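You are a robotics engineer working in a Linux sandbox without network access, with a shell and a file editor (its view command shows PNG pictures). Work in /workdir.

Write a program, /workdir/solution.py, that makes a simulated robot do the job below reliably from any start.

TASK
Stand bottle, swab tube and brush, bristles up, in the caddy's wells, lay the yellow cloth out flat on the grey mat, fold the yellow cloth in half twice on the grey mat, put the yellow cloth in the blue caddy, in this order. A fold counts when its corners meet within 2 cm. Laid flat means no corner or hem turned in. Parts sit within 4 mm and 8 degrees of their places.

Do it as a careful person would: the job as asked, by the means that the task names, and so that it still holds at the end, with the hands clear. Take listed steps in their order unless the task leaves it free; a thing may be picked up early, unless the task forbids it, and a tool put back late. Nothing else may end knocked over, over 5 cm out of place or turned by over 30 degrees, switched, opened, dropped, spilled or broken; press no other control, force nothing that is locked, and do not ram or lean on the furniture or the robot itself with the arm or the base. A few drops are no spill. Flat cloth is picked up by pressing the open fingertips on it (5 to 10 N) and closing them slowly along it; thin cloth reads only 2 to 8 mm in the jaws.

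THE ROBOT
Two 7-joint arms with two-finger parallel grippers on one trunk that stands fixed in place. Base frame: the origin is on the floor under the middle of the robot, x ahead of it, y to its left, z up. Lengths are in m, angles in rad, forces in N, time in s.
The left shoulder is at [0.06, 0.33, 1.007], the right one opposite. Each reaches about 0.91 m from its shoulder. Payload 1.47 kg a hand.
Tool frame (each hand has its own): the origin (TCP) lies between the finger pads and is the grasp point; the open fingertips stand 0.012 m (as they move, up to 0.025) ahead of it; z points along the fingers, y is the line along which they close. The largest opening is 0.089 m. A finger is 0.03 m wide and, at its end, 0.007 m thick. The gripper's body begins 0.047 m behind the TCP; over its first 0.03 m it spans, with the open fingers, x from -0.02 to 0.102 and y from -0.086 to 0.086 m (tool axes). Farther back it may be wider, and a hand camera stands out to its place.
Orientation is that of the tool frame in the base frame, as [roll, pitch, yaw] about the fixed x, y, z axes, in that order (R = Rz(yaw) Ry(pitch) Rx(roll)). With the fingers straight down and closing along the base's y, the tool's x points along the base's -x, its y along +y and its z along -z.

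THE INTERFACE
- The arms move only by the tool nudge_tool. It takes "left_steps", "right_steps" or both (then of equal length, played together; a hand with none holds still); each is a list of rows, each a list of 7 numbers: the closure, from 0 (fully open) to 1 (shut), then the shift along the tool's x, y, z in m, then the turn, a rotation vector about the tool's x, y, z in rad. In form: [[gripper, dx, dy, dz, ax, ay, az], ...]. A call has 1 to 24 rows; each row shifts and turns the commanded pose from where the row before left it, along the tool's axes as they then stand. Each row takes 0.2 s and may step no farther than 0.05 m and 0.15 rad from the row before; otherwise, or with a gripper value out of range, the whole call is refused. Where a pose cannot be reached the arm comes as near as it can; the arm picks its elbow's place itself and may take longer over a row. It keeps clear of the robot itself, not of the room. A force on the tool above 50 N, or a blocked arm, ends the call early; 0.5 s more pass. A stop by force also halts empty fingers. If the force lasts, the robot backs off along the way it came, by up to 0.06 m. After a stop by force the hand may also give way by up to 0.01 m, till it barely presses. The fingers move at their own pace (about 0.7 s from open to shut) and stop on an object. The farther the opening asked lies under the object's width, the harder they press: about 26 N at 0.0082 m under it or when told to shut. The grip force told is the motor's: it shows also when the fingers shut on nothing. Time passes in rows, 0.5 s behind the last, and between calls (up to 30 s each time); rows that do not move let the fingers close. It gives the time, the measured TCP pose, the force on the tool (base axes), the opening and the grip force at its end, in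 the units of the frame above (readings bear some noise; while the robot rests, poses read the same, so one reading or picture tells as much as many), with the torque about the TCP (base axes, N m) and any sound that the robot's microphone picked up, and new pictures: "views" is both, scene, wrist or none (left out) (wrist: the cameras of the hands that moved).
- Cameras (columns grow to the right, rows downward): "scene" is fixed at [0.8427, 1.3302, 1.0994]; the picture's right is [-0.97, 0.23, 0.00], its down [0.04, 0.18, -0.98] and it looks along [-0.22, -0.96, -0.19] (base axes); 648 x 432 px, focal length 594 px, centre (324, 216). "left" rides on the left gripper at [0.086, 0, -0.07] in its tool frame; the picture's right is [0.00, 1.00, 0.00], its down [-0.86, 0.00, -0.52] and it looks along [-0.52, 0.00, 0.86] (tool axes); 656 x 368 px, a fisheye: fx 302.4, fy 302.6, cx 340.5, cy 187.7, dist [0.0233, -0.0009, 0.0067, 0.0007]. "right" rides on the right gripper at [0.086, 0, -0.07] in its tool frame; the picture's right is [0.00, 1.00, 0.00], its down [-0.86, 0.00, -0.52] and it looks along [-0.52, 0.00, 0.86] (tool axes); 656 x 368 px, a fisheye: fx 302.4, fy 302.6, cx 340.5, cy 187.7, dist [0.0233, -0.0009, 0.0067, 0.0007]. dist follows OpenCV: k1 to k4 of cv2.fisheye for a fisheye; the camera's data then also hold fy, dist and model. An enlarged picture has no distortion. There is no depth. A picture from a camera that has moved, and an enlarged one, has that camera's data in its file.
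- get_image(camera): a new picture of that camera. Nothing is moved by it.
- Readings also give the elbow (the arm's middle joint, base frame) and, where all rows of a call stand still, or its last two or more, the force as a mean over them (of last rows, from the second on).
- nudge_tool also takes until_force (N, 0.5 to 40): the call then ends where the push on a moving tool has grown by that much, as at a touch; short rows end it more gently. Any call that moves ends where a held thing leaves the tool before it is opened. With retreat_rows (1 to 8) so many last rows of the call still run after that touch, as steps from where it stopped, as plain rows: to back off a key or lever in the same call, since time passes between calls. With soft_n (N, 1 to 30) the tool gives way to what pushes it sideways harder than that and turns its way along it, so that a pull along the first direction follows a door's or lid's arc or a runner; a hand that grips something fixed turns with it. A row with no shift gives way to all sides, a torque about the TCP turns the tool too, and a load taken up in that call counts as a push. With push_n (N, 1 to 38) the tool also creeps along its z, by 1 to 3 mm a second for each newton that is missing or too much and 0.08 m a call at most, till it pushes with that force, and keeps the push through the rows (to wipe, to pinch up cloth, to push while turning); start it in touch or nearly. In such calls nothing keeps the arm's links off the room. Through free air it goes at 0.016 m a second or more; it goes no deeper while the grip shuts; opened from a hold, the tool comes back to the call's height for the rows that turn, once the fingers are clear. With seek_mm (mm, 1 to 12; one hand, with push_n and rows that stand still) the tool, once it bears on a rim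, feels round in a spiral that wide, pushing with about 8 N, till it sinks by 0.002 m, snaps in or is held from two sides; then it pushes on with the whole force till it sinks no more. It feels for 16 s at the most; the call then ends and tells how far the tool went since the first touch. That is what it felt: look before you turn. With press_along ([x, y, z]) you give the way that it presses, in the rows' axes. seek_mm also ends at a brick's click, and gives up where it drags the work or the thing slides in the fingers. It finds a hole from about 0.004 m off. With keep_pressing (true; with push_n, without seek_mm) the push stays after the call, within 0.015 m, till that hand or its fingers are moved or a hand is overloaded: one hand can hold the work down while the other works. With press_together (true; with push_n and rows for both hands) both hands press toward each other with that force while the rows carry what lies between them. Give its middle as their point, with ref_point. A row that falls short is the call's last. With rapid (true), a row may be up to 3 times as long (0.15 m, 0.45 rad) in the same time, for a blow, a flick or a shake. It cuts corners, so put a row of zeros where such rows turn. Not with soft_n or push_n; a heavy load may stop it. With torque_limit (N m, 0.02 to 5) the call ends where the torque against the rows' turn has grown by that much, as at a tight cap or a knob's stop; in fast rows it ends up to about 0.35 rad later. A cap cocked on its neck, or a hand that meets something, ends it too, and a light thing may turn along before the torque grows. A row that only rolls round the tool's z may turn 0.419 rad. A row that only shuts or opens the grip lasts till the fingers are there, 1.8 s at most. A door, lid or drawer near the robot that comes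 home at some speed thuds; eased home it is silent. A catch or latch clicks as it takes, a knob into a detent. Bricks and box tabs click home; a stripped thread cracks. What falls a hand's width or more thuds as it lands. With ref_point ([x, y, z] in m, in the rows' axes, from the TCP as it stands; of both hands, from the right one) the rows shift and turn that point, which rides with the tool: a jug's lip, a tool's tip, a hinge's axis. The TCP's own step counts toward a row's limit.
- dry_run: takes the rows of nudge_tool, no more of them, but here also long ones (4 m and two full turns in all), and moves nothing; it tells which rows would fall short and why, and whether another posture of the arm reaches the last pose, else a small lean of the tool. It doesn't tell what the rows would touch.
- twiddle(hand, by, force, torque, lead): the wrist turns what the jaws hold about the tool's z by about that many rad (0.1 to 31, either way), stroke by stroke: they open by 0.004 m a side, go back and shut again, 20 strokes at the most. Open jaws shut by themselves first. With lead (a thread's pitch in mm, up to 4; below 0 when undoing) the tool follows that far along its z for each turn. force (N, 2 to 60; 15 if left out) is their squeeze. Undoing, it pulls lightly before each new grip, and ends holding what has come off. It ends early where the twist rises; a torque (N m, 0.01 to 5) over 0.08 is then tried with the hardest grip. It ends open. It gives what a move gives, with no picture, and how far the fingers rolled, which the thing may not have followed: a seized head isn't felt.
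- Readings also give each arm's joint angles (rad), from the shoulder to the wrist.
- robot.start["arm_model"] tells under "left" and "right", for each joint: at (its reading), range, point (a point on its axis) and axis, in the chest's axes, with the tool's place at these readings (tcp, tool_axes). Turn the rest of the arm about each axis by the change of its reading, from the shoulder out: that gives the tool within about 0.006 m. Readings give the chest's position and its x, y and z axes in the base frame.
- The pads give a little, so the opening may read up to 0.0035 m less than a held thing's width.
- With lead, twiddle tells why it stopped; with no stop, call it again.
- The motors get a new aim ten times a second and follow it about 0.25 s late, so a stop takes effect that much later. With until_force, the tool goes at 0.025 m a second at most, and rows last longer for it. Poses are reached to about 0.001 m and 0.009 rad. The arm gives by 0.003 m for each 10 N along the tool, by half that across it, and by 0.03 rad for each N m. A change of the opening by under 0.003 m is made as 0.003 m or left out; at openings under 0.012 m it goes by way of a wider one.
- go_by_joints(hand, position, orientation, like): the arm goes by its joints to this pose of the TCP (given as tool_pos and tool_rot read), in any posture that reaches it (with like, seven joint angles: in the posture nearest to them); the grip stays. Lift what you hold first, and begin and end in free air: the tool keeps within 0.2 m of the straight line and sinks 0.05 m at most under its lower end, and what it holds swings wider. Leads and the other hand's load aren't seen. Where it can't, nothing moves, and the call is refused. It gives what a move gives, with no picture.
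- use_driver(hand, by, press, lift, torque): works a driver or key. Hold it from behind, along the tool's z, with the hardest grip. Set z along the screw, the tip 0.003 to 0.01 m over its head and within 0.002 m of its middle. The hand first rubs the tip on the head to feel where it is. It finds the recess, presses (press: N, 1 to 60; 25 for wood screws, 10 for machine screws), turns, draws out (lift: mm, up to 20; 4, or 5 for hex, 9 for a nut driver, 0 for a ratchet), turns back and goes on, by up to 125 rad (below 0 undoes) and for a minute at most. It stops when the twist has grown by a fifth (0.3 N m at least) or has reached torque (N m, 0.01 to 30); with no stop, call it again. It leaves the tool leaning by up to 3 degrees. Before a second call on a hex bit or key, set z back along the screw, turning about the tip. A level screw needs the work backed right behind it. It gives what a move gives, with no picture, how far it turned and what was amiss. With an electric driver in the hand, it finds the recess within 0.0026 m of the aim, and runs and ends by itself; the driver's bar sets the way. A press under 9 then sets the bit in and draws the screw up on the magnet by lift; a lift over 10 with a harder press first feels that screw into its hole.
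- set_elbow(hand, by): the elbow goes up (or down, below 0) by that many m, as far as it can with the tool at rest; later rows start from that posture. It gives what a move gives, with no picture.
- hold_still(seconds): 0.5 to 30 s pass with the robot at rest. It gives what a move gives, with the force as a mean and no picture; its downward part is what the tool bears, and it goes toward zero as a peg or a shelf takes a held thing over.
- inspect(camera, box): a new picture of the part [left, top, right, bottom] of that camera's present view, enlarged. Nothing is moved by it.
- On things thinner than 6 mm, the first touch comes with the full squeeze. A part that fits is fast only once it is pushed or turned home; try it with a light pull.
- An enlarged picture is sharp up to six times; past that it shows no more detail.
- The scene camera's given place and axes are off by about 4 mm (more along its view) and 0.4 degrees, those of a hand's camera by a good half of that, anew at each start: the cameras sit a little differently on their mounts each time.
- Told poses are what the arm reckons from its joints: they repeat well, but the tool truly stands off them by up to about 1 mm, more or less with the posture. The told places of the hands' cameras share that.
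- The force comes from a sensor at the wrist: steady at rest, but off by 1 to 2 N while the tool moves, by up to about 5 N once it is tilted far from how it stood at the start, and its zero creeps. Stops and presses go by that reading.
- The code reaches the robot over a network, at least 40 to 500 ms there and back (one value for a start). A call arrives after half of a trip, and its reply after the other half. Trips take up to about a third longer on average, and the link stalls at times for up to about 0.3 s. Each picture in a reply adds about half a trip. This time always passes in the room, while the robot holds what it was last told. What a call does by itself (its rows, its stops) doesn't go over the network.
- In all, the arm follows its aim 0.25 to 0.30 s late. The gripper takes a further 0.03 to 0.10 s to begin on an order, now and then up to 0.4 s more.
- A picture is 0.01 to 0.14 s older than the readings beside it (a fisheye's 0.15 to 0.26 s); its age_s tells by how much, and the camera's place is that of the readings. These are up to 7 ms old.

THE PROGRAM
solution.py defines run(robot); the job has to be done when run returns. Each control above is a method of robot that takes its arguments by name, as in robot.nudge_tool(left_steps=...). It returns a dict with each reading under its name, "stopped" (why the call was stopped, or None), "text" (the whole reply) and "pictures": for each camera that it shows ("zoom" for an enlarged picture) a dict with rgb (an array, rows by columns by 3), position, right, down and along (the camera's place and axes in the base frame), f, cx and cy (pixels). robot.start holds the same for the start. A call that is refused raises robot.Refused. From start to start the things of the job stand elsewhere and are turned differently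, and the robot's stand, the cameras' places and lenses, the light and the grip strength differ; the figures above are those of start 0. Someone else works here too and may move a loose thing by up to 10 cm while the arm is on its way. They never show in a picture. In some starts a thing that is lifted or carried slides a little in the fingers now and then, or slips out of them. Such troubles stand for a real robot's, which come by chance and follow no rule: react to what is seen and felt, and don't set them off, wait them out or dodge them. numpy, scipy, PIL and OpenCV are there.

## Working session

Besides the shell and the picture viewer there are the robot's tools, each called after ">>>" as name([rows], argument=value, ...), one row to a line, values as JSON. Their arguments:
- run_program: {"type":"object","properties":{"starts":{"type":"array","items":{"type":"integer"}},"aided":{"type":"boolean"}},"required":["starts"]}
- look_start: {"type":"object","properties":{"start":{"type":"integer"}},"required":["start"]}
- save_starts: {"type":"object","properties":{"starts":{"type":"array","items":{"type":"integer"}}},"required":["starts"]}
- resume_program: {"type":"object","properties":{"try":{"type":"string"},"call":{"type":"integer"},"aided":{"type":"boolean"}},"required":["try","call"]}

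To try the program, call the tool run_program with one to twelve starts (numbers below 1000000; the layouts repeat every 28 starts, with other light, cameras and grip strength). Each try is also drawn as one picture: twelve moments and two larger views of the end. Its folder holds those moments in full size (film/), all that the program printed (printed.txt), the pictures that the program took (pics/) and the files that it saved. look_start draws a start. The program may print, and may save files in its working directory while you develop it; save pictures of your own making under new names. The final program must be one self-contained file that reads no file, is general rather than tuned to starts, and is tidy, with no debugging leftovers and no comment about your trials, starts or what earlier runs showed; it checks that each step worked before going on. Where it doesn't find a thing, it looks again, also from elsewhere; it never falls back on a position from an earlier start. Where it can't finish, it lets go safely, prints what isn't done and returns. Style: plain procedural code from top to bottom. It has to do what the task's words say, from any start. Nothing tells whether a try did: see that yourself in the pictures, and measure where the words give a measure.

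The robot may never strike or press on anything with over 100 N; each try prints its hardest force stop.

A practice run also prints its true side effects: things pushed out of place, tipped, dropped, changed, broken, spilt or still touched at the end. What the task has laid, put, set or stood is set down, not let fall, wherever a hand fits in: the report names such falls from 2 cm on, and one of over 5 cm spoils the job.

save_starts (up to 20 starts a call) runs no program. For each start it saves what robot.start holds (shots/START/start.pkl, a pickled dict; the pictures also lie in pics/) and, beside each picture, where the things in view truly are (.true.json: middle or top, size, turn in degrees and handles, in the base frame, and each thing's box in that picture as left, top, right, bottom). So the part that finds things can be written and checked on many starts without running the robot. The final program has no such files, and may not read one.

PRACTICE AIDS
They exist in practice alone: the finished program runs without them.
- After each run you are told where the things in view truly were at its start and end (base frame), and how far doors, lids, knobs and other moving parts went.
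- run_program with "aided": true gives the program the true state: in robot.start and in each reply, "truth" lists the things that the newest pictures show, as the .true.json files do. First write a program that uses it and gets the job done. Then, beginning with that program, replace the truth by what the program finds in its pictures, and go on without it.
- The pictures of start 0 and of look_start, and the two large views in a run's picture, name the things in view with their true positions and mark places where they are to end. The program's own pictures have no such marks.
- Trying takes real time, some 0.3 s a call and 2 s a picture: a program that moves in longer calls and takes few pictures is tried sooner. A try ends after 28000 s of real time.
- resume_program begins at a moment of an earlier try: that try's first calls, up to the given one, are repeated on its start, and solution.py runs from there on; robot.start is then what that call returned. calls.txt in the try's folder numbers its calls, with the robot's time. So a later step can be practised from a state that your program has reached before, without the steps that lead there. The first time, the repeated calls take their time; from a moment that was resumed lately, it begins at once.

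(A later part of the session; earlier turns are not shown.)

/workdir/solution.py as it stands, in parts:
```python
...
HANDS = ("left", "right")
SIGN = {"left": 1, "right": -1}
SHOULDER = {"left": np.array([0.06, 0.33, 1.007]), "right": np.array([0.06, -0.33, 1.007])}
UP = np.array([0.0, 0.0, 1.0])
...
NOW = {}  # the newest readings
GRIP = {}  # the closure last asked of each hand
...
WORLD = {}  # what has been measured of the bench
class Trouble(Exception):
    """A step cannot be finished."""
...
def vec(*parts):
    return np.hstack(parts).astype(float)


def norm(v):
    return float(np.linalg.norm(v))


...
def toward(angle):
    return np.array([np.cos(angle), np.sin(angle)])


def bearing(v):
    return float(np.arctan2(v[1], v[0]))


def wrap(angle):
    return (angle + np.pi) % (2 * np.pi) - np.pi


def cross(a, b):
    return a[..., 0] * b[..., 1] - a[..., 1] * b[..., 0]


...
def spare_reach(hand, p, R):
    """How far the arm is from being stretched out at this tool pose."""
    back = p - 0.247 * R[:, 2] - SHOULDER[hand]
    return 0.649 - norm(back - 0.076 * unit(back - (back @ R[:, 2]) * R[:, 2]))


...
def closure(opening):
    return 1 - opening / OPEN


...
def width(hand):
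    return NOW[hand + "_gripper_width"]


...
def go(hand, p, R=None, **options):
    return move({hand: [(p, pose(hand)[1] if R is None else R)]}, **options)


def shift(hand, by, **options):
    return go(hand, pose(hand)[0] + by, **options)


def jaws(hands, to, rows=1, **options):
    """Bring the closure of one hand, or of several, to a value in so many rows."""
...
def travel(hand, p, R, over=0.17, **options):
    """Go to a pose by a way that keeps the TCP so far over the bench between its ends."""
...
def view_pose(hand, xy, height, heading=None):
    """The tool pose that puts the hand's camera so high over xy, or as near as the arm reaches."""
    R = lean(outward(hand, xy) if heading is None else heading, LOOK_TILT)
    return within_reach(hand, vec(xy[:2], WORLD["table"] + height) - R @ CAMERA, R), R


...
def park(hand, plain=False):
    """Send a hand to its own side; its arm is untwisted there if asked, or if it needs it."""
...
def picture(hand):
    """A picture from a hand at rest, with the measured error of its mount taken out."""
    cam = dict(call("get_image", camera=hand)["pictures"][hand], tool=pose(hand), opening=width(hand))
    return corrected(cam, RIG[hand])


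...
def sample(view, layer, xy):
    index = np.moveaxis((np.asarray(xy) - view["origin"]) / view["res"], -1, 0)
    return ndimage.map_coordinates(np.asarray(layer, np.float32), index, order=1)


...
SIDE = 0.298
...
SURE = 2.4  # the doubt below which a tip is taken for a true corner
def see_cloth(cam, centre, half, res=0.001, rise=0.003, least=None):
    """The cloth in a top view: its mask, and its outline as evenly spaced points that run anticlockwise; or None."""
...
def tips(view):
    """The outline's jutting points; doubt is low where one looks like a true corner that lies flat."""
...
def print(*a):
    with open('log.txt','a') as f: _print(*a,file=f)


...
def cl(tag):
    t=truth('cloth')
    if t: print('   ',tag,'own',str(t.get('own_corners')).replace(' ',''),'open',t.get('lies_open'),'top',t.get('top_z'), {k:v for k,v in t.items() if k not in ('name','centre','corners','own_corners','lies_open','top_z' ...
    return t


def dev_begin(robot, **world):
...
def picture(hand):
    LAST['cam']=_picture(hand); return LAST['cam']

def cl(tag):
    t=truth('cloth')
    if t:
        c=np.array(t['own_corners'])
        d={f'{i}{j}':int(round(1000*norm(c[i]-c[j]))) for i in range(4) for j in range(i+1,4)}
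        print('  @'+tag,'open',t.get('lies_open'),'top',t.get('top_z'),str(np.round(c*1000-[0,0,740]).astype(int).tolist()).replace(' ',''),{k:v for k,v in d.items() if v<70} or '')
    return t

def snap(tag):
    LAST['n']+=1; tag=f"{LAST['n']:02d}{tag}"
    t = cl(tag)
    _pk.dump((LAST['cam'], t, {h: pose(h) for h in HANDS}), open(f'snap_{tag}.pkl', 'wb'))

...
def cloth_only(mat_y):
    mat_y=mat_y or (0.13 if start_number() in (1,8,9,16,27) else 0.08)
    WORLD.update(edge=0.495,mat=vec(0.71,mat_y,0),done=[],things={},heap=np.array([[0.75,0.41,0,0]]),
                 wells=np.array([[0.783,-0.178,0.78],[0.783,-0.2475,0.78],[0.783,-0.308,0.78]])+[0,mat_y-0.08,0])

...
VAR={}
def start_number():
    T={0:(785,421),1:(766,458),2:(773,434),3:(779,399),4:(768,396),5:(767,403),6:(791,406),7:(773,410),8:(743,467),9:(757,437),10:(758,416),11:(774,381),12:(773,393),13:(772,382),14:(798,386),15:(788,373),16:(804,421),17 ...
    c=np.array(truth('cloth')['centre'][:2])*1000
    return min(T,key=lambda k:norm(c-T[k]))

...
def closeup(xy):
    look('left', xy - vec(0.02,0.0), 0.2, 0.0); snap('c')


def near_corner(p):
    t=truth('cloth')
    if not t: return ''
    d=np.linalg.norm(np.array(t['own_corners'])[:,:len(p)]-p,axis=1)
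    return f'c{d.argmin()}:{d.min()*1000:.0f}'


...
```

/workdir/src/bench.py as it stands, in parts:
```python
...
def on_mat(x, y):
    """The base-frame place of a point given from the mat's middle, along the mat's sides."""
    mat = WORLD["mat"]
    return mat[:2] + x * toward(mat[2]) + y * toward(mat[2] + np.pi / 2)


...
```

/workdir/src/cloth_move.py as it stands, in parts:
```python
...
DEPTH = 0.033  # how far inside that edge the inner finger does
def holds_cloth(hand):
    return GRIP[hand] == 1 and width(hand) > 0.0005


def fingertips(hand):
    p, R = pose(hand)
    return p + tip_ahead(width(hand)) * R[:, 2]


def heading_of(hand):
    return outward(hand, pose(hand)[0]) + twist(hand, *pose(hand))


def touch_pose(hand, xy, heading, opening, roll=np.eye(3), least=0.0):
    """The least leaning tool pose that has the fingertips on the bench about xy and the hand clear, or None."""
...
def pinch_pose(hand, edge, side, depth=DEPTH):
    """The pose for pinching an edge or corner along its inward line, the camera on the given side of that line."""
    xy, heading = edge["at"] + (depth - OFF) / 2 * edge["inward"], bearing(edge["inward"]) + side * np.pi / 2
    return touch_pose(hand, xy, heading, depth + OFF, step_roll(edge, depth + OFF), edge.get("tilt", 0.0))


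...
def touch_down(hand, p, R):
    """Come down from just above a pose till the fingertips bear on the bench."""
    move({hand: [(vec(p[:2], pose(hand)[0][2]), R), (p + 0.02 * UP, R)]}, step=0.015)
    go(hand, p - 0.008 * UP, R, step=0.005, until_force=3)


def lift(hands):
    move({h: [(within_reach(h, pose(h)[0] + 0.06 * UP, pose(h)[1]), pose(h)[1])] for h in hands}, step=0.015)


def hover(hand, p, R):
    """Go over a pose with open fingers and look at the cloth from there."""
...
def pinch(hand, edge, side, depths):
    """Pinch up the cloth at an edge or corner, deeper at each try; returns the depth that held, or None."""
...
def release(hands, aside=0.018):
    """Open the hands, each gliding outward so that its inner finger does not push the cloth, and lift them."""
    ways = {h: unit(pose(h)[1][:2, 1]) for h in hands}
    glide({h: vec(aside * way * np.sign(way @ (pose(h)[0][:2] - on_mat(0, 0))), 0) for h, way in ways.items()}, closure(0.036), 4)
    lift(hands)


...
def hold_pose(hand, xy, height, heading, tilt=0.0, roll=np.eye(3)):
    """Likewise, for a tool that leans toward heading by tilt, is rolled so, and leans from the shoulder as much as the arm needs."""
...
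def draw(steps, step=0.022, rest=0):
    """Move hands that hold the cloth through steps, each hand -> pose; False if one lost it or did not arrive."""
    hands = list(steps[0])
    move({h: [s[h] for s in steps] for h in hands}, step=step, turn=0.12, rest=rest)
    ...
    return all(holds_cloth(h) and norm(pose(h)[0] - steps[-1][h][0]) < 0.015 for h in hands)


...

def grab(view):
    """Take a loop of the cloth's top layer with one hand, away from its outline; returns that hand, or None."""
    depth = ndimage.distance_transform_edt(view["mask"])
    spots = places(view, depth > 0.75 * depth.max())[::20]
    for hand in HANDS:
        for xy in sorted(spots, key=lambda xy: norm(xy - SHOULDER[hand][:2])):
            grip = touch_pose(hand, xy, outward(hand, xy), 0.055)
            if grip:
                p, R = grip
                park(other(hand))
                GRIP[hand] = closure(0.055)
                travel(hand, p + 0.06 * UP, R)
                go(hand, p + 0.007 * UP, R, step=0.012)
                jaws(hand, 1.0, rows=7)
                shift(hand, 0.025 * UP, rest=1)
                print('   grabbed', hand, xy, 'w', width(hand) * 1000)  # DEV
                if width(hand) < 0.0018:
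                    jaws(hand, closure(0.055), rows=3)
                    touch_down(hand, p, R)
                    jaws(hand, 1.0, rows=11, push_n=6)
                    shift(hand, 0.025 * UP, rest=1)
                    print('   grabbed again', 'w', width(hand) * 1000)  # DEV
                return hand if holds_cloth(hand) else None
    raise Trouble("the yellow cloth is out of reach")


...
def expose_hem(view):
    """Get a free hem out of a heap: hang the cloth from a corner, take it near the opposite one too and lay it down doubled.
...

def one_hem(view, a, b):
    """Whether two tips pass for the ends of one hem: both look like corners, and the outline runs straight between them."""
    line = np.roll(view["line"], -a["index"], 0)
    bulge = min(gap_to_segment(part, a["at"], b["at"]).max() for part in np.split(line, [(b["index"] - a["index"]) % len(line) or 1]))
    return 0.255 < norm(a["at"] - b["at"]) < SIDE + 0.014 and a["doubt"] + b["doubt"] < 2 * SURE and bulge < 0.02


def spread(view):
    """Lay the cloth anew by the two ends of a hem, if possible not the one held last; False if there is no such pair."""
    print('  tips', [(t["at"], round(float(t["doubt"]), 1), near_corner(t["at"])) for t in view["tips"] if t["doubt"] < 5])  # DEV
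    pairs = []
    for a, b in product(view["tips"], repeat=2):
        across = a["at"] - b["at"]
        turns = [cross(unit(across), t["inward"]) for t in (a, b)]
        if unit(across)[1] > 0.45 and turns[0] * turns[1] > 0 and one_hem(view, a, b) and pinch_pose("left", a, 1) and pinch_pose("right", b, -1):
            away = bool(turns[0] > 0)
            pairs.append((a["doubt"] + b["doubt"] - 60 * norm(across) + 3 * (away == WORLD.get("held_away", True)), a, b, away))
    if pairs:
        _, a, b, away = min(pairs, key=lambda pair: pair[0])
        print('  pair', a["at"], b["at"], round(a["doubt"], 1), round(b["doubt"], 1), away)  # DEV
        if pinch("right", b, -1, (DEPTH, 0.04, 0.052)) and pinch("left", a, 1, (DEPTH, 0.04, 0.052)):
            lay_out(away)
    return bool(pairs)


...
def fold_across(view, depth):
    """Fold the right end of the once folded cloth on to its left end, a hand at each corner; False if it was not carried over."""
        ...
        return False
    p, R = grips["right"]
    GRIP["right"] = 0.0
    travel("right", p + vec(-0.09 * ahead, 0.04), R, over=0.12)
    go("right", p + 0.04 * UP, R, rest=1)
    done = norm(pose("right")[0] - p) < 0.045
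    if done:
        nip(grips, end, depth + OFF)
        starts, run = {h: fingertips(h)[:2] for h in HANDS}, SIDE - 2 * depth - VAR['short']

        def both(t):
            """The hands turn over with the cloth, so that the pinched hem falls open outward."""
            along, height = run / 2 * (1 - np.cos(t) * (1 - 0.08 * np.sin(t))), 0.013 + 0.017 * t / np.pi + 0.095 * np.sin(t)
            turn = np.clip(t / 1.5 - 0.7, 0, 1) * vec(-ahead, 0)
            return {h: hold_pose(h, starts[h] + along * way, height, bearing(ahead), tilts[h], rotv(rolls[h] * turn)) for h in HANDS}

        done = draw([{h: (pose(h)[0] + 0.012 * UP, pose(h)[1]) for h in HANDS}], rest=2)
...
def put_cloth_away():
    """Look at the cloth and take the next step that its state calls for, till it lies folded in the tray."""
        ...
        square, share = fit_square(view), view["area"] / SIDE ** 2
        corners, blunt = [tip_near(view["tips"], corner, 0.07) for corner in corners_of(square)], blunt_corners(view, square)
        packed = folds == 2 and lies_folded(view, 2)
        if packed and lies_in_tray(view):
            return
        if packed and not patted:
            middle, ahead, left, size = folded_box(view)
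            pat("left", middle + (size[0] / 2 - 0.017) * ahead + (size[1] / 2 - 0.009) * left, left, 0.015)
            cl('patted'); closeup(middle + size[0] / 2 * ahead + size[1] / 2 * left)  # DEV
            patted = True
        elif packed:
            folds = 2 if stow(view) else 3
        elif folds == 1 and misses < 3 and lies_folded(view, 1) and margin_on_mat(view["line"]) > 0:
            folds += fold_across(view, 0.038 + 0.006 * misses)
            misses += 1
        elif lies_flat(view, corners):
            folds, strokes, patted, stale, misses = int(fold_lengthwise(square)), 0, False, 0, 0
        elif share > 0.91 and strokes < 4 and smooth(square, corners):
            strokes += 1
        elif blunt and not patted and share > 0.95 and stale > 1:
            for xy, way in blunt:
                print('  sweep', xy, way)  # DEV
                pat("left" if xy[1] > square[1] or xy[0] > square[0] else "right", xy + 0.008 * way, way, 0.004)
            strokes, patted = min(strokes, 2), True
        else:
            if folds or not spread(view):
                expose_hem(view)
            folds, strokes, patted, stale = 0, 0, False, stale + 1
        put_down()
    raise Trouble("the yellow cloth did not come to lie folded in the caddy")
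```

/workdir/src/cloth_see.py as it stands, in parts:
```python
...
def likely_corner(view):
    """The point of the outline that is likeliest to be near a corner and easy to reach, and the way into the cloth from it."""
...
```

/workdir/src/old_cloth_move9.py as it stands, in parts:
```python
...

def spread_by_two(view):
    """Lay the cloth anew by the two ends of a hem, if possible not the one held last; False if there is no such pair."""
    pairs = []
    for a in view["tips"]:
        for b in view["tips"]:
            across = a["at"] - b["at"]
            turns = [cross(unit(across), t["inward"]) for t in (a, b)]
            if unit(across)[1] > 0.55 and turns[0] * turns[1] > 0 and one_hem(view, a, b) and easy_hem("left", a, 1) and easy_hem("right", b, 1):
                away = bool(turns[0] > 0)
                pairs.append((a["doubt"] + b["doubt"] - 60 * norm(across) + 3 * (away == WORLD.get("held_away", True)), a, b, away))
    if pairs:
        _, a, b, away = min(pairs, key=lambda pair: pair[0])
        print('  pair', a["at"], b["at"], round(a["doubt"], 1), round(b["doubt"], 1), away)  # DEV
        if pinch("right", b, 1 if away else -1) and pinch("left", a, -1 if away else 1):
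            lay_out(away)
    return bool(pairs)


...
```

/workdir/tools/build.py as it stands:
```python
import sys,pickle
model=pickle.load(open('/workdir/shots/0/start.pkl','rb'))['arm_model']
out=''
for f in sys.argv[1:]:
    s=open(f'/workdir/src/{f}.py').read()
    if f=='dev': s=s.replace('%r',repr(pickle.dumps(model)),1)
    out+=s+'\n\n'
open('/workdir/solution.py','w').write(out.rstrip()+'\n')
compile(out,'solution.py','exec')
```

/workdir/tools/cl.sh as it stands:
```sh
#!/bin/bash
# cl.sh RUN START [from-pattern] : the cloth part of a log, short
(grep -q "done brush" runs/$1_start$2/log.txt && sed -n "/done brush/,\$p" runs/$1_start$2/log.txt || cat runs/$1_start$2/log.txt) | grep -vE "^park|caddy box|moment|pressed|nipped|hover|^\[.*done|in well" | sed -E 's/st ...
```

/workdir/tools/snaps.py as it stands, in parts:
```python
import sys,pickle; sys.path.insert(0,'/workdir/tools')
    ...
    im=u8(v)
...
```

View /workdir/out/t.jpg

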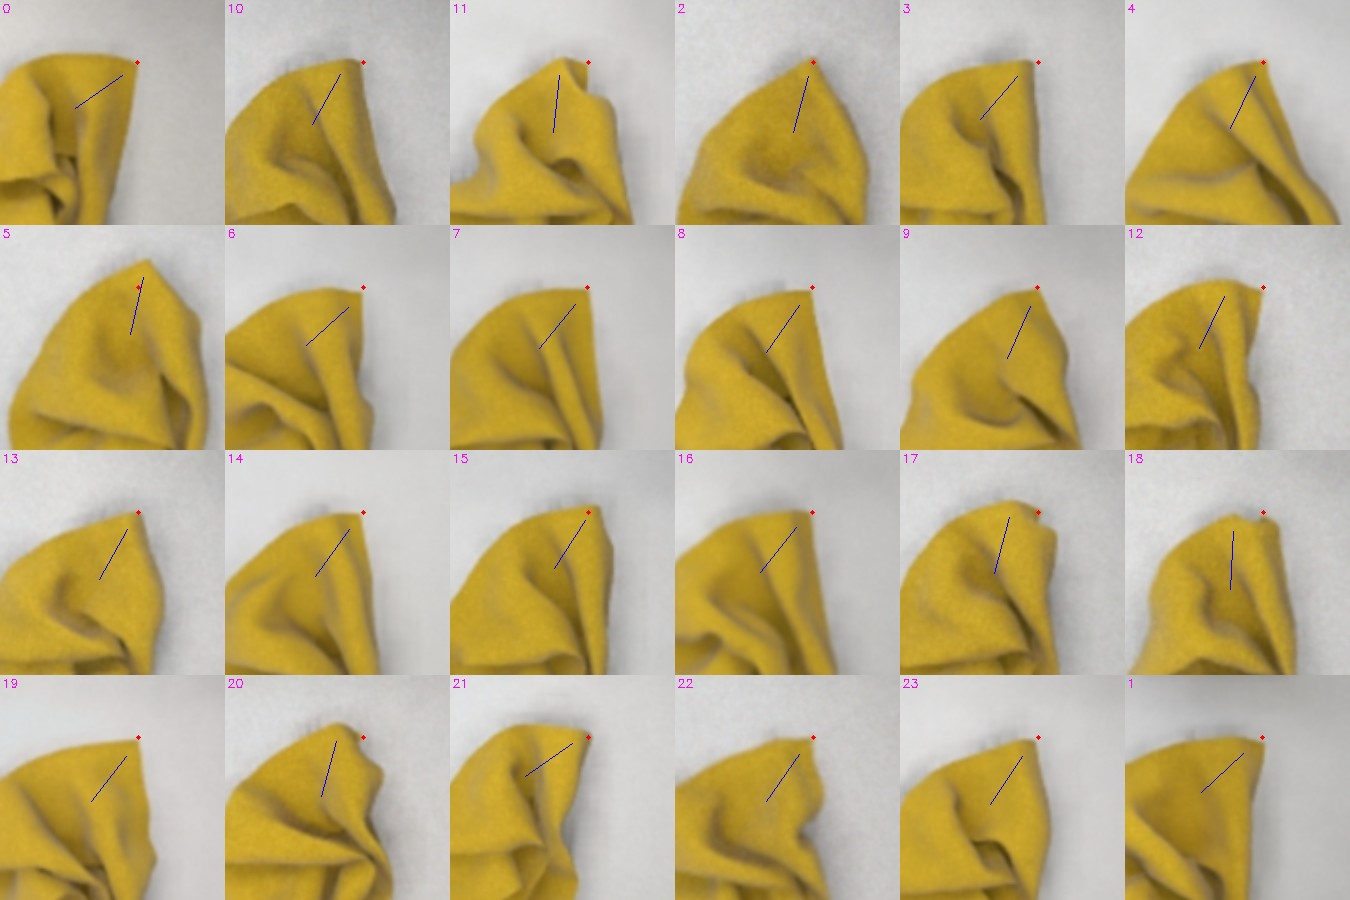

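```bash
cd /workdir; python3 - <<'E'
s=open('/workdir/src/cloth_move.py').read()
a=s.index('def grab(view):'); b=s.index('def one_hem(')
new='''def gather(hand, xy, heading, opening):
    """Press the open fingertips on the cloth about xy and close them, which raises a ridge between them; False if none is held."""
    grip = touch_pose(hand, xy, heading, opening)
    view = grip and hover(hand, *grip)
    if view is None or sample(view, view["mask"], [xy])[0] < 0.5:
        return False
    GRIP[hand] = closure(opening)
    touch_down(hand, *grip)
    jaws(hand, GRIP[hand], rows=2, push_n=6)
    jaws(hand, 1.0, rows=10, push_n=6)
    shift(hand, 0.012 * UP, rest=1)
    print('   gathered', hand, xy, 'w', width(hand), near_corner(fingertips(hand)[:2]))  # DEV
    return holds_cloth(hand)


def trail():
    """Hang the cloth from the left hand and draw it out over the mat, so that its hems run straight from the hand."""
    start, way, first = fingertips("left")[:2], toward(1.35), on_mat(-0.06, -0.175)
    spots = [(start + 0.3 * (on_mat(0, 0) - start), 0.28), (on_mat(-0.06, 0), 0.44), (first, 0.44)]
    spots += [(first + run * way, height) for run, height in ((0.02, 0.375), (0.14, 0.235), (0.27, 0.11), (0.40, 0.025), (0.39, 0.016))]
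    headings = np.full(len(spots), bearing(way) - np.pi / 2 - VAR['radial'])
    headings[0] = (headings[0] + heading_of("left")) / 2
    WORLD["cloth"] = on_mat(0, 0)
    return draw([{"left": hold_pose("left", xy, height, heading)} for (xy, height), heading in zip(spots, headings)], 0.025)


def abreast(xy, height, span, turn, headings):
    """Poses of both hands, span apart across the direction turn about xy, or as much nearer to the robot as the arms need."""
    poses = {h: hold_pose(h, xy + SIGN[h] * span / 2 * toward(turn + np.pi / 2), height, headings[h]) for h in HANDS}
    return poses if min(spare_reach(h, *poses[h]) for h in HANDS) > 0.018 else abreast(xy - vec(0.004, 0), height, span, turn, headings)


def hoist(xy, height, turn, headings):
    """Lift the cloth by both hands till they stand abreast with some slack between them; returns their span, or None."""
    middle, across = (fingertips("left") + fingertips("right"))[:2] / 2, (fingertips("left") - fingertips("right"))[:2]
    askew, twists = wrap(bearing(across) - turn - np.pi / 2), {h: heading_of(h) - headings[h] for h in HANDS}
    WORLD["cloth"] = on_mat(0, 0)
    steps = [abreast(middle + t * (xy - middle), 0.04 + t * (height - 0.04), norm(across) - 0.002 - 0.012 * np.sqrt(t), turn + (1 - t) * askew,
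                     {h: headings[h] + (1 - t) * twists[h] for h in HANDS}) for t in np.linspace(0.1, 1, 6)]
    return norm(across) - 0.014 if draw(steps, rest=3) else None


def lay_out(away):
    """Hang the cloth taut from both hands and lay it on the mat, the held hem ending on the near side or, with away, the far side."""
    ahead, turn, hang = 1 if away else -1, WORLD["mat"][2], on_mat(-0.04, -0.01)
    headings = {h: turn - ahead * SIGN[h] * np.pi / 4 for h in HANDS}
    headings["left"] -= VAR['radial'] * VAR['gathered']  # DEV

    def pull():
        return (NOW["right_ft_force"][1] - NOW["left_ft_force"][1]) / 2

    WORLD["held_away"] = away
    span = hoist(hang, 0.35, turn, headings)
    if span is None:
        return
    slack = pull()
    while pull() - slack < 1.2 and span < SIDE - 0.044:
        span += 0.006
        if not draw([abreast(hang, 0.35, span, turn, headings)], rest=3):
            return
    print(f'   span {span:.3f} pull {pull() - slack:.2f}')  # DEV
    span -= 0.004 if pull() - slack > 1.2 else 0.001
    inset = np.clip(SIDE - 0.052 - span, 0, 0.04)  # how much farther inside its corner the left hand holds
    end, aside = ahead * (SIDE / 2 - 0.023 - inset / 2) - 0.006, np.clip(2 * (span - 0.255), 0, 0.07) - 0.004 - inset / 2
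    way = ((0.29, 0.32, 0), (0.29, 0.275, 0), (0.245, 0.23, 0), (0.16, 0.145, 0), (0.07, 0.065, 0), (-0.006, 0.028, 0), (0, 0.018, 0.002))
    draw([abreast(on_mat(end - ahead * back, aside), height, span - loose, turn + ahead * inset / span, headings) for back, height, loose in way], 0.02)
    cl('laid')  # DEV


def open_out(view, reach):
    """Take the trailed cloth's far edge, so far from the left hand, and lay the cloth down drawn away from the robot.

    That uncovers the near one of the hems that run from the left hand. False if the left hand no longer holds the cloth.
    """
    held, turn = fingertips("left")[:2], WORLD["mat"][2] + 0.3
    arm = max(view["line"] - held, key=lambda arm: arm[0] - 10 * abs(norm(arm) - reach))
    heading = bearing(arm) + np.pi / 2
    if gather("right", held + arm - 0.016 * toward(heading), heading, 0.05):
        headings, end = {"left": turn - 0.3 - VAR['radial'], "right": turn}, on_mat(0.07, 0.055)
        span = hoist(end - 0.2 * toward(turn), 0.34, turn, headings)
        way = ((0.26, 0.3), (0.22, 0.24), (0.15, 0.15), (0.07, 0.07), (0, 0.018))
        if span is None or not draw([abreast(end - back * toward(turn), height, span, turn, headings) for back, height in way], 0.02):
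            return False
    if GRIP["right"] == 1:
        release(["right"])
    return holds_cloth("left")


def next_corner(view):
    """The tip that passes for the other end of a hem whose one end the left hand holds, or None."""
    held, found = fingertips("left")[:2], []
    for tip in tips(view):
        arm = held - tip["at"]
        angle = wrap(bearing(tip["inward"]) - bearing(arm))
        print('    kite', tip["at"], round(norm(arm), 3), round(angle, 2), round(float(tip["doubt"]), 1), near_corner(tip["at"]))  # DEV
        if (0.18 < norm(arm) < 0.29 and 0.33 < abs(angle) < 1.05 and angle * cross(arm, view["middle"] - tip["at"]) > 0
                and tip["doubt"] < SURE and pinch_pose("right", tip, -1)):
            found.append(dict(tip, away=angle > 0))
    return min(found, key=lambda tip: tip["doubt"], default=None)


def spread_by_one(view):
    """Draw the cloth out by its likeliest corner till a second corner shows, and lay it by these two."""
    corner, inward = likely_corner(view)
    park("right")
    VAR['gathered'] = 1  # DEV
    if gather("left", corner + 0.036 * inward, bearing(inward) + np.pi / 2 - VAR['radial'], 0.046) and trail():
        for reach in (0.23, 0.19, 0.25, None):
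            GRIP["right"], held = 0.0, fingertips("left")[:2]
            travel("right", *view_pose("right", np.maximum(held - vec(0.166, 0.27), [WORLD["edge"], -1]), 0.42, 0.1), rest=2)
            view = see_cloth(picture("right"), held - vec(0.026, 0.21), 0.3)
            snap('k')  # DEV
            second = view and next_corner(view)
            if second and pinch("right", second, -1, (DEPTH, 0.04, 0.052)):
                return lay_out(second["away"])
            if not (view and reach and open_out(view, reach)):
                return


'''
s=s[:a]+new+s[b:]
s=s.replace('def spread(view):','def spread_by_two(view):').replace('''            if folds or not spread(view):
                expose_hem(view)''','''            if folds or not spread_by_two(view):
                spread_by_one(view)''')
s=s.replace('''        print('  pair', a["at"], b["at"], round(a["doubt"], 1), round(b["doubt"], 1), away)  # DEV
''','''        print('  pair', a["at"], b["at"], round(a["doubt"], 1), round(b["doubt"], 1), away); VAR['gathered'] = 0  # DEV
''')
s=s.replace("SIDE - 2 * depth - VAR['short']","SIDE - 0.083").replace("fold_across(view, 0.038 + 0.006 * misses)","fold_across(view, 0.044 + 0.003 * misses)")
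s=s.replace("""            cl('patted'); closeup(middle + size[0] / 2 * ahead + size[1] / 2 * left)  # DEV""","""            cl('patted'); more_pats(middle, ahead, left, size)  # DEV""")
open('/workdir/src/cloth_move.py','w').write(s)
E
cat > src/c28.py <<'E'
def run(robot):
    dev_begin(robot); t0=_tm.time(); n=start_number()
    cloth_only(0); VAR.update(limit=240,radial=np.pi/2*(n in (3,6,13,17,21,23)),gathered=0); print(n,VAR)
    park('left',True); park('right',True)
    try:
        put_cloth_away()
    except Trouble as e:
        print('TROUBLE',e)
    print('real',_tm.time()-t0,NOW['time'])

_one,_two=spread_by_one,spread_by_two
def spread_by_one(view):
    if NOW['time']>60: raise Trouble('dev limit')
    return _one(view)
def spread_by_two(view):
    if NOW['time']>VAR['limit']: raise Trouble('dev limit')
    return _two(view)
def stow(view): raise Trouble('FOLDED')

def press(hand,xy,way,force,secs):
    p,R=next(filter(None, (touch_pose(hand, xy, bearing(way) + side * np.pi / 2, 0.003) for side in np.sign(cross(way, xy - SHOULDER[hand][:2])) * vec(1, -1))), None)
    travel(hand,p+0.04*UP,R,over=0.06)
    go(hand,p-0.004*UP,R,step=0.004,until_force=4); cl('  under')
    jaws(hand,GRIP[hand],rows=int(secs*5),push_n=force); lift([hand]); jaws(hand,GRIP[hand],rows=3); cl(f'press {force} {secs}')
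def more_pats(middle,ahead,left,size):
    c=middle+size[0]/2*ahead+size[1]/2*left
    press('left',c-0.034*ahead-0.008*left,left,5,0.4)
    press('left',c-0.012*ahead-0.004*left,left,12,4.6)
    press('left',c-0.025*ahead-0.021*left,left,20,2)
E
python3 tools/build.py base bench items cloth_see cloth_move dev cdev c28; python3 -m pyflakes solution.py 2>/dev/null | head; grep -n "def on_mat" -A6 src/bench.py
```

```text
171:def on_mat(x, y):
172-    """The base-frame place of a point given from the mat's middle, along the mat's sides."""
173-    mat = WORLD["mat"]
174-    return mat[:2] + x * toward(mat[2]) + y * toward(mat[2] + np.pi / 2)
175-
176-
177-def feel_height(hand, xy):
```

>>> run_program(starts=[2,5,11,15,19,20,3,6,13,17,21,23], aided=true)

```text
start 2: the program ran to its end; ended at 92 s after 42 calls; force stops 0; side effects: none; picture: runs/079_start2/film.png
truly, at the start (base frame, m): flux cleaner bottle middle [0.576, 0.331, 0.79], turned -107.0 degrees; swab tube middle [0.517, 0.233, 0.784], turned -88.0 degrees; flux brush middle [0.563, 0.466, 0.747], turned 175.0 degrees; yellow cloth middle [0.773, 0.434, 0.76], its own corners [[0.787, 0.468, 0.741], [0.857, 0.396, 0.769], [0.834, 0.377, 0.784], [0.643, 0.454, 0.741]], 28% lying open; grey mat top [0.71, 0.08, 0.742], turned -90.0 degrees; blue caddy top [0.647, -0.24, 0.744], turned -90.0 degrees; blue caddy middle [0.675, -0.24, 0.76], turned -90.0 degrees
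truly, at the end (base frame, m): flux cleaner bottle middle [0.576, 0.331, 0.79], turned -107.0 degrees; swab tube middle [0.517, 0.233, 0.784], turned -88.0 degrees; flux brush middle [0.563, 0.466, 0.747], turned 175.0 degrees; yellow cloth middle [0.701, 0.076, 0.748], its own corners [[0.819, 0.2, 0.752], [0.82, -0.033, 0.747], [0.556, -0.064, 0.743], [0.621, 0.163, 0.745]], 76% lying open; grey mat top [0.71, 0.08, 0.742], turned -90.0 degrees; blue caddy top [0.647, -0.24, 0.744], turned -90.0 degrees

start 5: the program ran to its end; ended at 88 s after 42 calls; force stops 0; side effects: none; picture: runs/079_start5/film.png
truly, at the start (base frame, m): flux cleaner bottle middle [0.588, 0.319, 0.79], turned -92.0 degrees; swab tube middle [0.53, 0.367, 0.784], turned 91.0 degrees; flux brush middle [0.529, 0.479, 0.747], turned 174.0 degrees; yellow cloth middle [0.767, 0.403, 0.759], its own corners [[0.784, 0.443, 0.741], [0.841, 0.381, 0.757], [0.837, 0.345, 0.767], [0.653, 0.42, 0.741]], 29% lying open; grey mat top [0.71, 0.08, 0.742], turned -90.0 degrees; blue caddy top [0.647, -0.24, 0.744], turned -90.0 degrees; blue caddy middle [0.675, -0.24, 0.76], turned -90.0 degrees
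truly, at the end (base frame, m): flux cleaner bottle middle [0.588, 0.319, 0.79], turned -92.0 degrees; swab tube middle [0.53, 0.367, 0.784], turned 91.0 degrees; flux brush middle [0.529, 0.479, 0.747], turned 174.0 degrees; yellow cloth middle [0.704, 0.079, 0.748], its own corners [[0.834, 0.211, 0.744], [0.849, -0.053, 0.745], [0.56, -0.059, 0.743], [0.626, 0.154, 0.749]], 80% lying open; grey mat top [0.71, 0.08, 0.742], turned -90.0 degrees; blue caddy top [0.647, -0.24, 0.744], turned -90.0 degrees

start 11: the program ran to its end; ended at 422 s after 180 calls; force stops 0; side effects: none; picture: runs/079_start11/film.png
truly, at the start (base frame, m): flux cleaner bottle middle [0.548, 0.312, 0.79], turned 16.0 degrees; swab tube middle [0.701, 0.574, 0.784], turned -40.0 degrees; flux brush middle [0.544, 0.473, 0.747], turned 171.0 degrees; yellow cloth middle [0.774, 0.381, 0.759], its own corners [[0.803, 0.418, 0.741], [0.856, 0.328, 0.741], [0.83, 0.313, 0.746], [0.647, 0.42, 0.741]], 29% lying open; grey mat top [0.71, 0.08, 0.742], turned -90.0 degrees; blue caddy top [0.647, -0.24, 0.744], turned -90.0 degrees; blue caddy middle [0.675, -0.24, 0.76], turned -90.0 degrees
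truly, at the end (base frame, m): flux cleaner bottle middle [0.547, 0.312, 0.79], turned 16.0 degrees; swab tube middle [0.701, 0.574, 0.784], turned -40.0 degrees; flux brush middle [0.544, 0.473, 0.747], turned 171.0 degrees; yellow cloth middle [0.644, 0.163, 0.747], its own corners [[0.715, 0.219, 0.746], [0.706, 0.215, 0.766], [0.704, 0.192, 0.767], [0.712, 0.221, 0.743]], 24% lying open; grey mat top [0.71, 0.08, 0.742], turned -90.0 degrees; blue caddy top [0.647, -0.24, 0.744], turned -90.0 degrees

start 15: the program ran to its end; ended at 126 s after 57 calls; force stops 0; side effects: none; picture: runs/079_start15/film.png
truly, at the start (base frame, m): flux cleaner bottle middle [0.559, 0.315, 0.79], turned -172.0 degrees; swab tube middle [0.637, 0.544, 0.784], turned -3.0 degrees; flux brush middle [0.547, 0.441, 0.747], turned 171.0 degrees; yellow cloth middle [0.788, 0.373, 0.755], its own corners [[0.828, 0.393, 0.741], [0.864, 0.334, 0.758], [0.84, 0.307, 0.767], [0.66, 0.429, 0.741]], 30% lying open; grey mat top [0.71, 0.08, 0.742], turned -90.0 degrees; blue caddy top [0.647, -0.24, 0.744], turned -90.0 degrees; blue caddy middle [0.675, -0.24, 0.76], turned -90.0 degrees
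truly, at the end (base frame, m): flux cleaner bottle middle [0.559, 0.315, 0.79], turned -172.0 degrees; swab tube middle [0.637, 0.544, 0.784], turned -3.0 degrees; flux brush middle [0.547, 0.441, 0.747], turned 171.0 degrees; yellow cloth middle [0.693, 0.091, 0.747], its own corners [[0.774, 0.168, 0.743], [0.843, -0.036, 0.743], [0.549, -0.053, 0.743], [0.617, 0.155, 0.747]], 80% lying open; grey mat top [0.71, 0.08, 0.742], turned -90.0 degrees; blue caddy top [0.647, -0.24, 0.744], turned -90.0 degrees

start 19: the program ran to its end; ended at 95 s after 44 calls; force stops 0; side effects: none; picture: runs/079_start19/film.png
truly, at the start (base frame, m): flux cleaner bottle middle [0.567, 0.319, 0.79], turned -39.0 degrees; swab tube middle [0.614, 0.52, 0.784], turned -151.0 degrees; flux brush middle [0.562, 0.501, 0.747], turned 175.0 degrees; yellow cloth middle [0.752, 0.379, 0.758], its own corners [[0.773, 0.412, 0.741], [0.834, 0.347, 0.742], [0.796, 0.315, 0.759], [0.623, 0.445, 0.741]], 31% lying open; grey mat top [0.71, 0.08, 0.742], turned -90.0 degrees; blue caddy top [0.647, -0.24, 0.744], turned -90.0 degrees; blue caddy middle [0.675, -0.24, 0.76], turned -90.0 degrees
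truly, at the end (base frame, m): flux cleaner bottle middle [0.567, 0.319, 0.79], turned -39.0 degrees; swab tube middle [0.614, 0.52, 0.784], turned -151.0 degrees; flux brush middle [0.562, 0.501, 0.747], turned 175.0 degrees; yellow cloth middle [0.685, 0.093, 0.746], its own corners [[0.803, 0.25, 0.743], [0.839, -0.041, 0.748], [0.556, -0.056, 0.743], [0.567, 0.2, 0.743]], 89% lying open; grey mat top [0.71, 0.08, 0.742], turned -90.0 degrees; blue caddy top [0.647, -0.24, 0.744], turned -90.0 degrees

start 20: the program ran to its end; ended at 125 s after 57 calls; force stops 0; side effects: none; picture: runs/079_start20/film.png
truly, at the start (base frame, m): flux cleaner bottle middle [0.569, 0.31, 0.79], turned 80.0 degrees; swab tube middle [0.545, 0.384, 0.784], turned -84.0 degrees; flux brush middle [0.545, 0.483, 0.747], turned -168.0 degrees; yellow cloth middle [0.749, 0.373, 0.76], its own corners [[0.779, 0.406, 0.741], [0.839, 0.322, 0.759], [0.807, 0.309, 0.748], [0.627, 0.417, 0.741]], 28% lying open; grey mat top [0.71, 0.08, 0.742], turned -90.0 degrees; blue caddy top [0.647, -0.24, 0.744], turned -90.0 degrees; blue caddy middle [0.675, -0.24, 0.76], turned -90.0 degrees
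truly, at the end (base frame, m): flux cleaner bottle middle [0.569, 0.31, 0.79], turned 80.0 degrees; swab tube middle [0.545, 0.384, 0.784], turned -84.0 degrees; flux brush middle [0.545, 0.483, 0.747], turned -168.0 degrees; yellow cloth middle [0.668, 0.122, 0.758], its own corners [[0.745, 0.054, 0.743], [0.67, 0.073, 0.745], [0.566, 0.09, 0.743], [0.698, 0.236, 0.743]], 35% lying open; grey mat top [0.71, 0.08, 0.742], turned -90.0 degrees; blue caddy top [0.647, -0.24, 0.744], turned -90.0 degrees

start 3: the program ran to its end; ended at 186 s after 83 calls; force stops 0; side effects: none; picture: runs/079_start3/film.png
truly, at the start (base frame, m): flux cleaner bottle middle [0.563, 0.304, 0.79], turned -87.0 degrees; swab tube middle [0.536, 0.381, 0.784], turned -85.0 degrees; flux brush middle [0.551, 0.483, 0.747], turned 177.0 degrees; yellow cloth middle [0.779, 0.399, 0.758], its own corners [[0.813, 0.425, 0.741], [0.849, 0.359, 0.76], [0.834, 0.333, 0.768], [0.655, 0.467, 0.741]], 29% lying open; grey mat top [0.71, 0.08, 0.742], turned -90.0 degrees; blue caddy top [0.647, -0.24, 0.744], turned -90.0 degrees; blue caddy middle [0.675, -0.24, 0.76], turned -90.0 degrees
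truly, at the end (base frame, m): flux cleaner bottle middle [0.563, 0.304, 0.79], turned -87.0 degrees; swab tube middle [0.536, 0.381, 0.784], turned -85.0 degrees; flux brush middle [0.551, 0.483, 0.747], turned 177.0 degrees; yellow cloth middle [0.673, 0.092, 0.747], its own corners [[0.562, -0.061, 0.743], [0.792, 0.023, 0.756], [0.767, 0.114, 0.745], [0.594, 0.224, 0.743]], 68% lying open; grey mat top [0.71, 0.08, 0.742], turned -90.0 degrees; blue caddy top [0.647, -0.24, 0.744], turned -90.0 degrees

start 6: the program ran to its end; ended at 143 s after 60 calls; force stops 0; side effects: none; picture: runs/079_start6/film.png
truly, at the start (base frame, m): flux cleaner bottle middle [0.6, 0.321, 0.79], turned -101.0 degrees; swab tube middle [0.674, 0.505, 0.784], turned -75.0 degrees; flux brush middle [0.53, 0.484, 0.747], turned -177.0 degrees; yellow cloth middle [0.791, 0.406, 0.759], its own corners [[0.809, 0.438, 0.741], [0.877, 0.341, 0.745], [0.849, 0.335, 0.763], [0.659, 0.466, 0.741]], 32% lying open; grey mat top [0.71, 0.08, 0.742], turned -90.0 degrees; blue caddy top [0.647, -0.24, 0.744], turned -90.0 degrees; blue caddy middle [0.675, -0.24, 0.76], turned -90.0 degrees
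truly, at the end (base frame, m): flux cleaner bottle middle [0.6, 0.321, 0.79], turned -101.0 degrees; swab tube middle [0.674, 0.505, 0.784], turned -75.0 degrees; flux brush middle [0.53, 0.484, 0.747], turned -177.0 degrees; yellow cloth middle [0.698, 0.076, 0.746], its own corners [[0.839, 0.166, 0.743], [0.818, -0.019, 0.743], [0.556, -0.061, 0.743], [0.562, 0.176, 0.743]], 79% lying open; grey mat top [0.71, 0.08, 0.742], turned -90.0 degrees; blue caddy top [0.647, -0.24, 0.744], turned -90.0 degrees

start 13: the program ran to its end; ended at 120 s after 54 calls; force stops 0; side effects: none; picture: runs/079_start13/film.png
truly, at the start (base frame, m): flux cleaner bottle middle [0.569, 0.348, 0.79], turned -158.0 degrees; swab tube middle [0.678, 0.542, 0.784], turned 126.0 degrees; flux brush middle [0.57, 0.518, 0.747], turned -179.0 degrees; yellow cloth middle [0.772, 0.382, 0.758], its own corners [[0.809, 0.399, 0.741], [0.841, 0.312, 0.741], [0.821, 0.309, 0.755], [0.645, 0.448, 0.741]], 31% lying open; grey mat top [0.71, 0.08, 0.742], turned -90.0 degrees; blue caddy top [0.647, -0.24, 0.744], turned -90.0 degrees
truly, at the end (base frame, m): flux cleaner bottle middle [0.569, 0.348, 0.79], turned -158.0 degrees; swab tube middle [0.678, 0.542, 0.784], turned 126.0 degrees; flux brush middle [0.57, 0.518, 0.747], turned -179.0 degrees; yellow cloth middle [0.7, 0.079, 0.746], its own corners [[0.841, 0.185, 0.743], [0.839, -0.039, 0.751], [0.556, -0.057, 0.746], [0.566, 0.202, 0.755]], 80% lying open; grey mat top [0.71, 0.08, 0.742], turned -90.0 degrees; blue caddy top [0.647, -0.24, 0.744], turned -90.0 degrees

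start 17: the program ran to its end; ended at 120 s after 56 calls; force stops 0; side effects: none; picture: runs/079_start17/film.png
truly, at the start (base frame, m): flux cleaner bottle middle [0.534, 0.322, 0.79], turned -93.0 degrees; swab tube middle [0.685, 0.515, 0.784], turned 132.0 degrees; flux brush middle [0.545, 0.502, 0.747], turned -174.0 degrees; yellow cloth middle [0.791, 0.38, 0.758], its own corners [[0.821, 0.419, 0.741], [0.863, 0.35, 0.759], [0.851, 0.314, 0.761], [0.666, 0.437, 0.741]], 30% lying open; grey mat top [0.71, 0.08, 0.742], turned -90.0 degrees; blue caddy top [0.647, -0.24, 0.744], turned -90.0 degrees
truly, at the end (base frame, m): flux cleaner bottle middle [0.534, 0.322, 0.79], turned -93.0 degrees; swab tube middle [0.685, 0.515, 0.784], turned 132.0 degrees; flux brush middle [0.545, 0.502, 0.747], turned -174.0 degrees; yellow cloth middle [0.705, 0.074, 0.747], its own corners [[0.805, 0.184, 0.743], [0.843, -0.046, 0.743], [0.555, -0.059, 0.743], [0.583, 0.184, 0.743]], 79% lying open; grey mat top [0.71, 0.08, 0.742], turned -90.0 degrees; blue caddy top [0.647, -0.24, 0.744], turned -90.0 degrees

start 21: the program ran to its end; ended at 102 s after 40 calls; force stops 0; side effects: none; picture: runs/079_start21/film.png
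truly, at the start (base frame, m): flux cleaner bottle middle [0.544, 0.303, 0.79], turned -148.0 degrees; swab tube middle [0.524, 0.404, 0.784], turned 0.0 degrees; flux brush middle [0.562, 0.514, 0.747], turned -175.0 degrees; yellow cloth middle [0.754, 0.369, 0.758], its own corners [[0.78, 0.403, 0.741], [0.832, 0.339, 0.753], [0.798, 0.313, 0.786], [0.642, 0.447, 0.741]], 27% lying open; grey mat top [0.71, 0.08, 0.742], turned -90.0 degrees; blue caddy top [0.647, -0.24, 0.744], turned -90.0 degrees
truly, at the end (base frame, m): flux cleaner bottle middle [0.544, 0.303, 0.79], turned -148.0 degrees; swab tube middle [0.524, 0.404, 0.784], turned 0.0 degrees; flux brush middle [0.562, 0.514, 0.747], turned -175.0 degrees; yellow cloth middle [0.746, 0.066, 0.747], its own corners [[0.806, -0.071, 0.743], [0.611, -0.077, 0.743], [0.618, 0.158, 0.754], [0.831, 0.219, 0.746]], 72% lying open; grey mat top [0.71, 0.08, 0.742], turned -90.0 degrees; blue caddy top [0.647, -0.24, 0.744], turned -90.0 degrees

start 23: the program ran to its end; ended at 454 s after 203 calls; force stops 0; side effects: none; picture: runs/079_start23/film.png
truly, at the start (base frame, m): flux cleaner bottle middle [0.543, 0.302, 0.79], turned -72.0 degrees; swab tube middle [0.636, 0.575, 0.784], turned -17.0 degrees; flux brush middle [0.567, 0.484, 0.747], turned -176.0 degrees; yellow cloth middle [0.769, 0.402, 0.759], its own corners [[0.804, 0.424, 0.741], [0.843, 0.36, 0.757], [0.829, 0.351, 0.785], [0.643, 0.467, 0.741]], 28% lying open; grey mat top [0.71, 0.08, 0.742], turned -90.0 degrees; blue caddy top [0.647, -0.24, 0.744], turned -90.0 degrees
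truly, at the end (base frame, m): flux cleaner bottle middle [0.544, 0.303, 0.79], turned -69.0 degrees; swab tube middle [0.636, 0.575, 0.784], turned -17.0 degrees; flux brush middle [0.567, 0.484, 0.747], turned -176.0 degrees; yellow cloth middle [0.643, 0.158, 0.747], its own corners [[0.708, 0.223, 0.756], [0.708, 0.234, 0.757], [0.718, 0.22, 0.743], [0.712, 0.223, 0.743]], 26% lying open; grey mat top [0.71, 0.08, 0.742], turned -90.0 degrees; blue caddy top [0.647, -0.24, 0.744], turned -90.0 degrees
```

```bash
cd /workdir; for s in 2 5 11 15 19 20 3 6 13 17 21 23; do echo "== $s"; bash tools/cl.sh 079 $s 120 | grep -E "gathered|kite.* [012]\.[0-9] c|span|pinched|FAILED|pair" | head -14; done
```

```text
== 2
2 {limit: 240, radial: 0.0, gathered: 0}
 gathered left [.676 .444] w .002 c3:4
 kite [ .716 -.007] 0.294 0.02 0.9 c1:6
 kite [.574 .137] 0.219 -0.51 0.6 c2:5
 pinched right 0.033 .002
 span 0.212 pull 2.10
== 5
5 {limit: 240, radial: 0.0, gathered: 0}
 gathered left [.667 .418] w .002 c3:12
 kite [.544 0.176 ] 0.22 -0.34 2.1 c2:1
 pinched right 0.033 0.002
 span 0.208 pull 2.70
== 11
11 {limit: 240, radial: 0.0, gathered: 0}
 gathered left [.680 .396] w .002 c3:25
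 kite [ .670 -.013] 0.307 0.03 0.6 c1:3
 gathered right [.717 .057] w .005 c1:66
 kite [.630 .044] 0.226 -0.45 0.9 c2:3
 pinched right 0.033 .001
 span 0.222 pull 1.35
 pair [0.835 .241] [ .845 -.054] 2.1 1.3 True
 pinched right 0.033 .002
 pinched left 0.033 0.0
 pinched left 0.04 .002
 span 0.248 pull 2.40
== 15
15 {limit: 240, radial: 0.0, gathered: 0}
 gathered left [0.686 .414] w .002 c3:2
 kite [.698 .014] 0.274 0.03 0.8 c1:5
 gathered right [.733 .055] w .002 c1:55
 kite [.559 .142] 0.211 -0.48 0.6 c2:3
 pinched right 0.033 .002
 span 0.213 pull 1.75
== 19
19 {limit: 240, radial: 0.0, gathered: 0}
 gathered left [.655 .422] w .002 c3:19
 kite [.536 0.158 ] 0.236 -0.39 1.5 c2:4
 kite [ .715 -.043] 0.33 0.02 0.8 c1:3
 pinched right 0.033 0.002
 span 0.238 pull 1.35
== 20
20 {limit: 240, radial: 0.0, gathered: 0}
 gathered left [.651 0.389 ] w .002 c3:27
 gathered right [.709 0.056 ] w .002 c0:71
 kite [ .691 -.074] 0.316 -0.01 0.8 c1:4
 kite [.533 .177] 0.223 -0.54 0.8 c2:3
 pinched right 0.033 .001
 span 0.208 pull 1.50
[106.1] DRAW FAILED stop=stopped in row 8 (right hand): the held thing left the tool; the comma | l p=[.805 .165 1.0964]
== 3
3 {limit: 240, radial: 1.5707963267948966, gathered: 0}
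 gathered left [0.683 .436] w 0.002 c3:42
 gathered right [.764 .057] w .002 c0:18
 kite [.550 0.101 ] 0.241 -0.71 2.9 c0:15
 gathered right [.797 .055] w .010 c2:111
 kite [ .690 -.062] 0.287 0.23 1.5 c1:50
 gathered right [ .711 -.029] w .007 c1:5
 kite [.609 .028] 0.257 -0.61 1.1 c0:1
 pinched right 0.033 0.002
 span 0.248 pull 2.55
== 6
6 {limit: 240, radial: 1.5707963267948966, gathered: 0}
 gathered left [.689 .437] w .002 c3:43
 gathered right [0.762 .096] w .002 c0:54
 kite [.601 .047] 0.229 -0.59 0.6 c2:4
 pinched right 0.033 .002
 span 0.221 pull 1.25
== 13
13 {limit: 240, radial: 1.5707963267948966, gathered: 0}
 gathered left [.678 .428] w 0.002 c3:37
 kite [ .747 -.047] 0.333 0.03 1.1 c1:1
 gathered right [.791 .061] w .003 c1:100
 kite [.566 .096] 0.228 -0.67 0.6 c2:0
 kite [ .730 -.059] 0.296 0.0 2.3 c1:48
 pinched right 0.033 .002
 span 0.220 pull 2.50
== 17
17 {limit: 240, radial: 1.5707963267948966, gathered: 0}
 gathered left [0.692 .407] w .002 c3:48
 kite [ .687 -.032] 0.321 0.09 1.5 c1:4
 gathered right [.743 .055] w .003 c0:79
 kite [.561 0.124 ] 0.218 -0.61 0.7 c2:2
 pinched right 0.033 0.002
 span 0.211 pull 2.85
== 21
21 {limit: 240, radial: 1.5707963267948966, gathered: 0}
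 gathered left [.659 .415] w .002 c3:41
 kite [ .646 -0.013 ] 0.312 -0.09 0.4 c1:3
 kite [0.796 .056] 0.237 0.7 1.8 c0:39
 pinched right 0.033 .002
 span 0.230 pull 2.05
== 23
23 {limit: 240, radial: 1.5707963267948966, gathered: 0}
 gathered left [.676 .442] w 0.002 c3:35
 gathered right [.760 .056] w .009 c1:92
 kite [.598 .055] 0.235 -0.72 2.1 c0:47
 pinched right 0.033 .002
 span 0.235 pull 2.10
 pair [.804 .199] [ .782 -.093] 1.6 1.0 True
 pinched right 0.033 .002
 pinched left 0.033 0.0
 pinched left 0.04 .002
 span 0.232 pull 2.80
```

```bash
cd /workdir; python3 tools/snaps.py 7 0.2 0.0017 $(for s in 2 5 11 15 19 20 3 6 13 17 21 23; do ls runs/079_start$s/snap_*.pkl | awk '/k.pkl/{print; k=1; next} k{print; exit}'; done)
```

```text
(no output)
```

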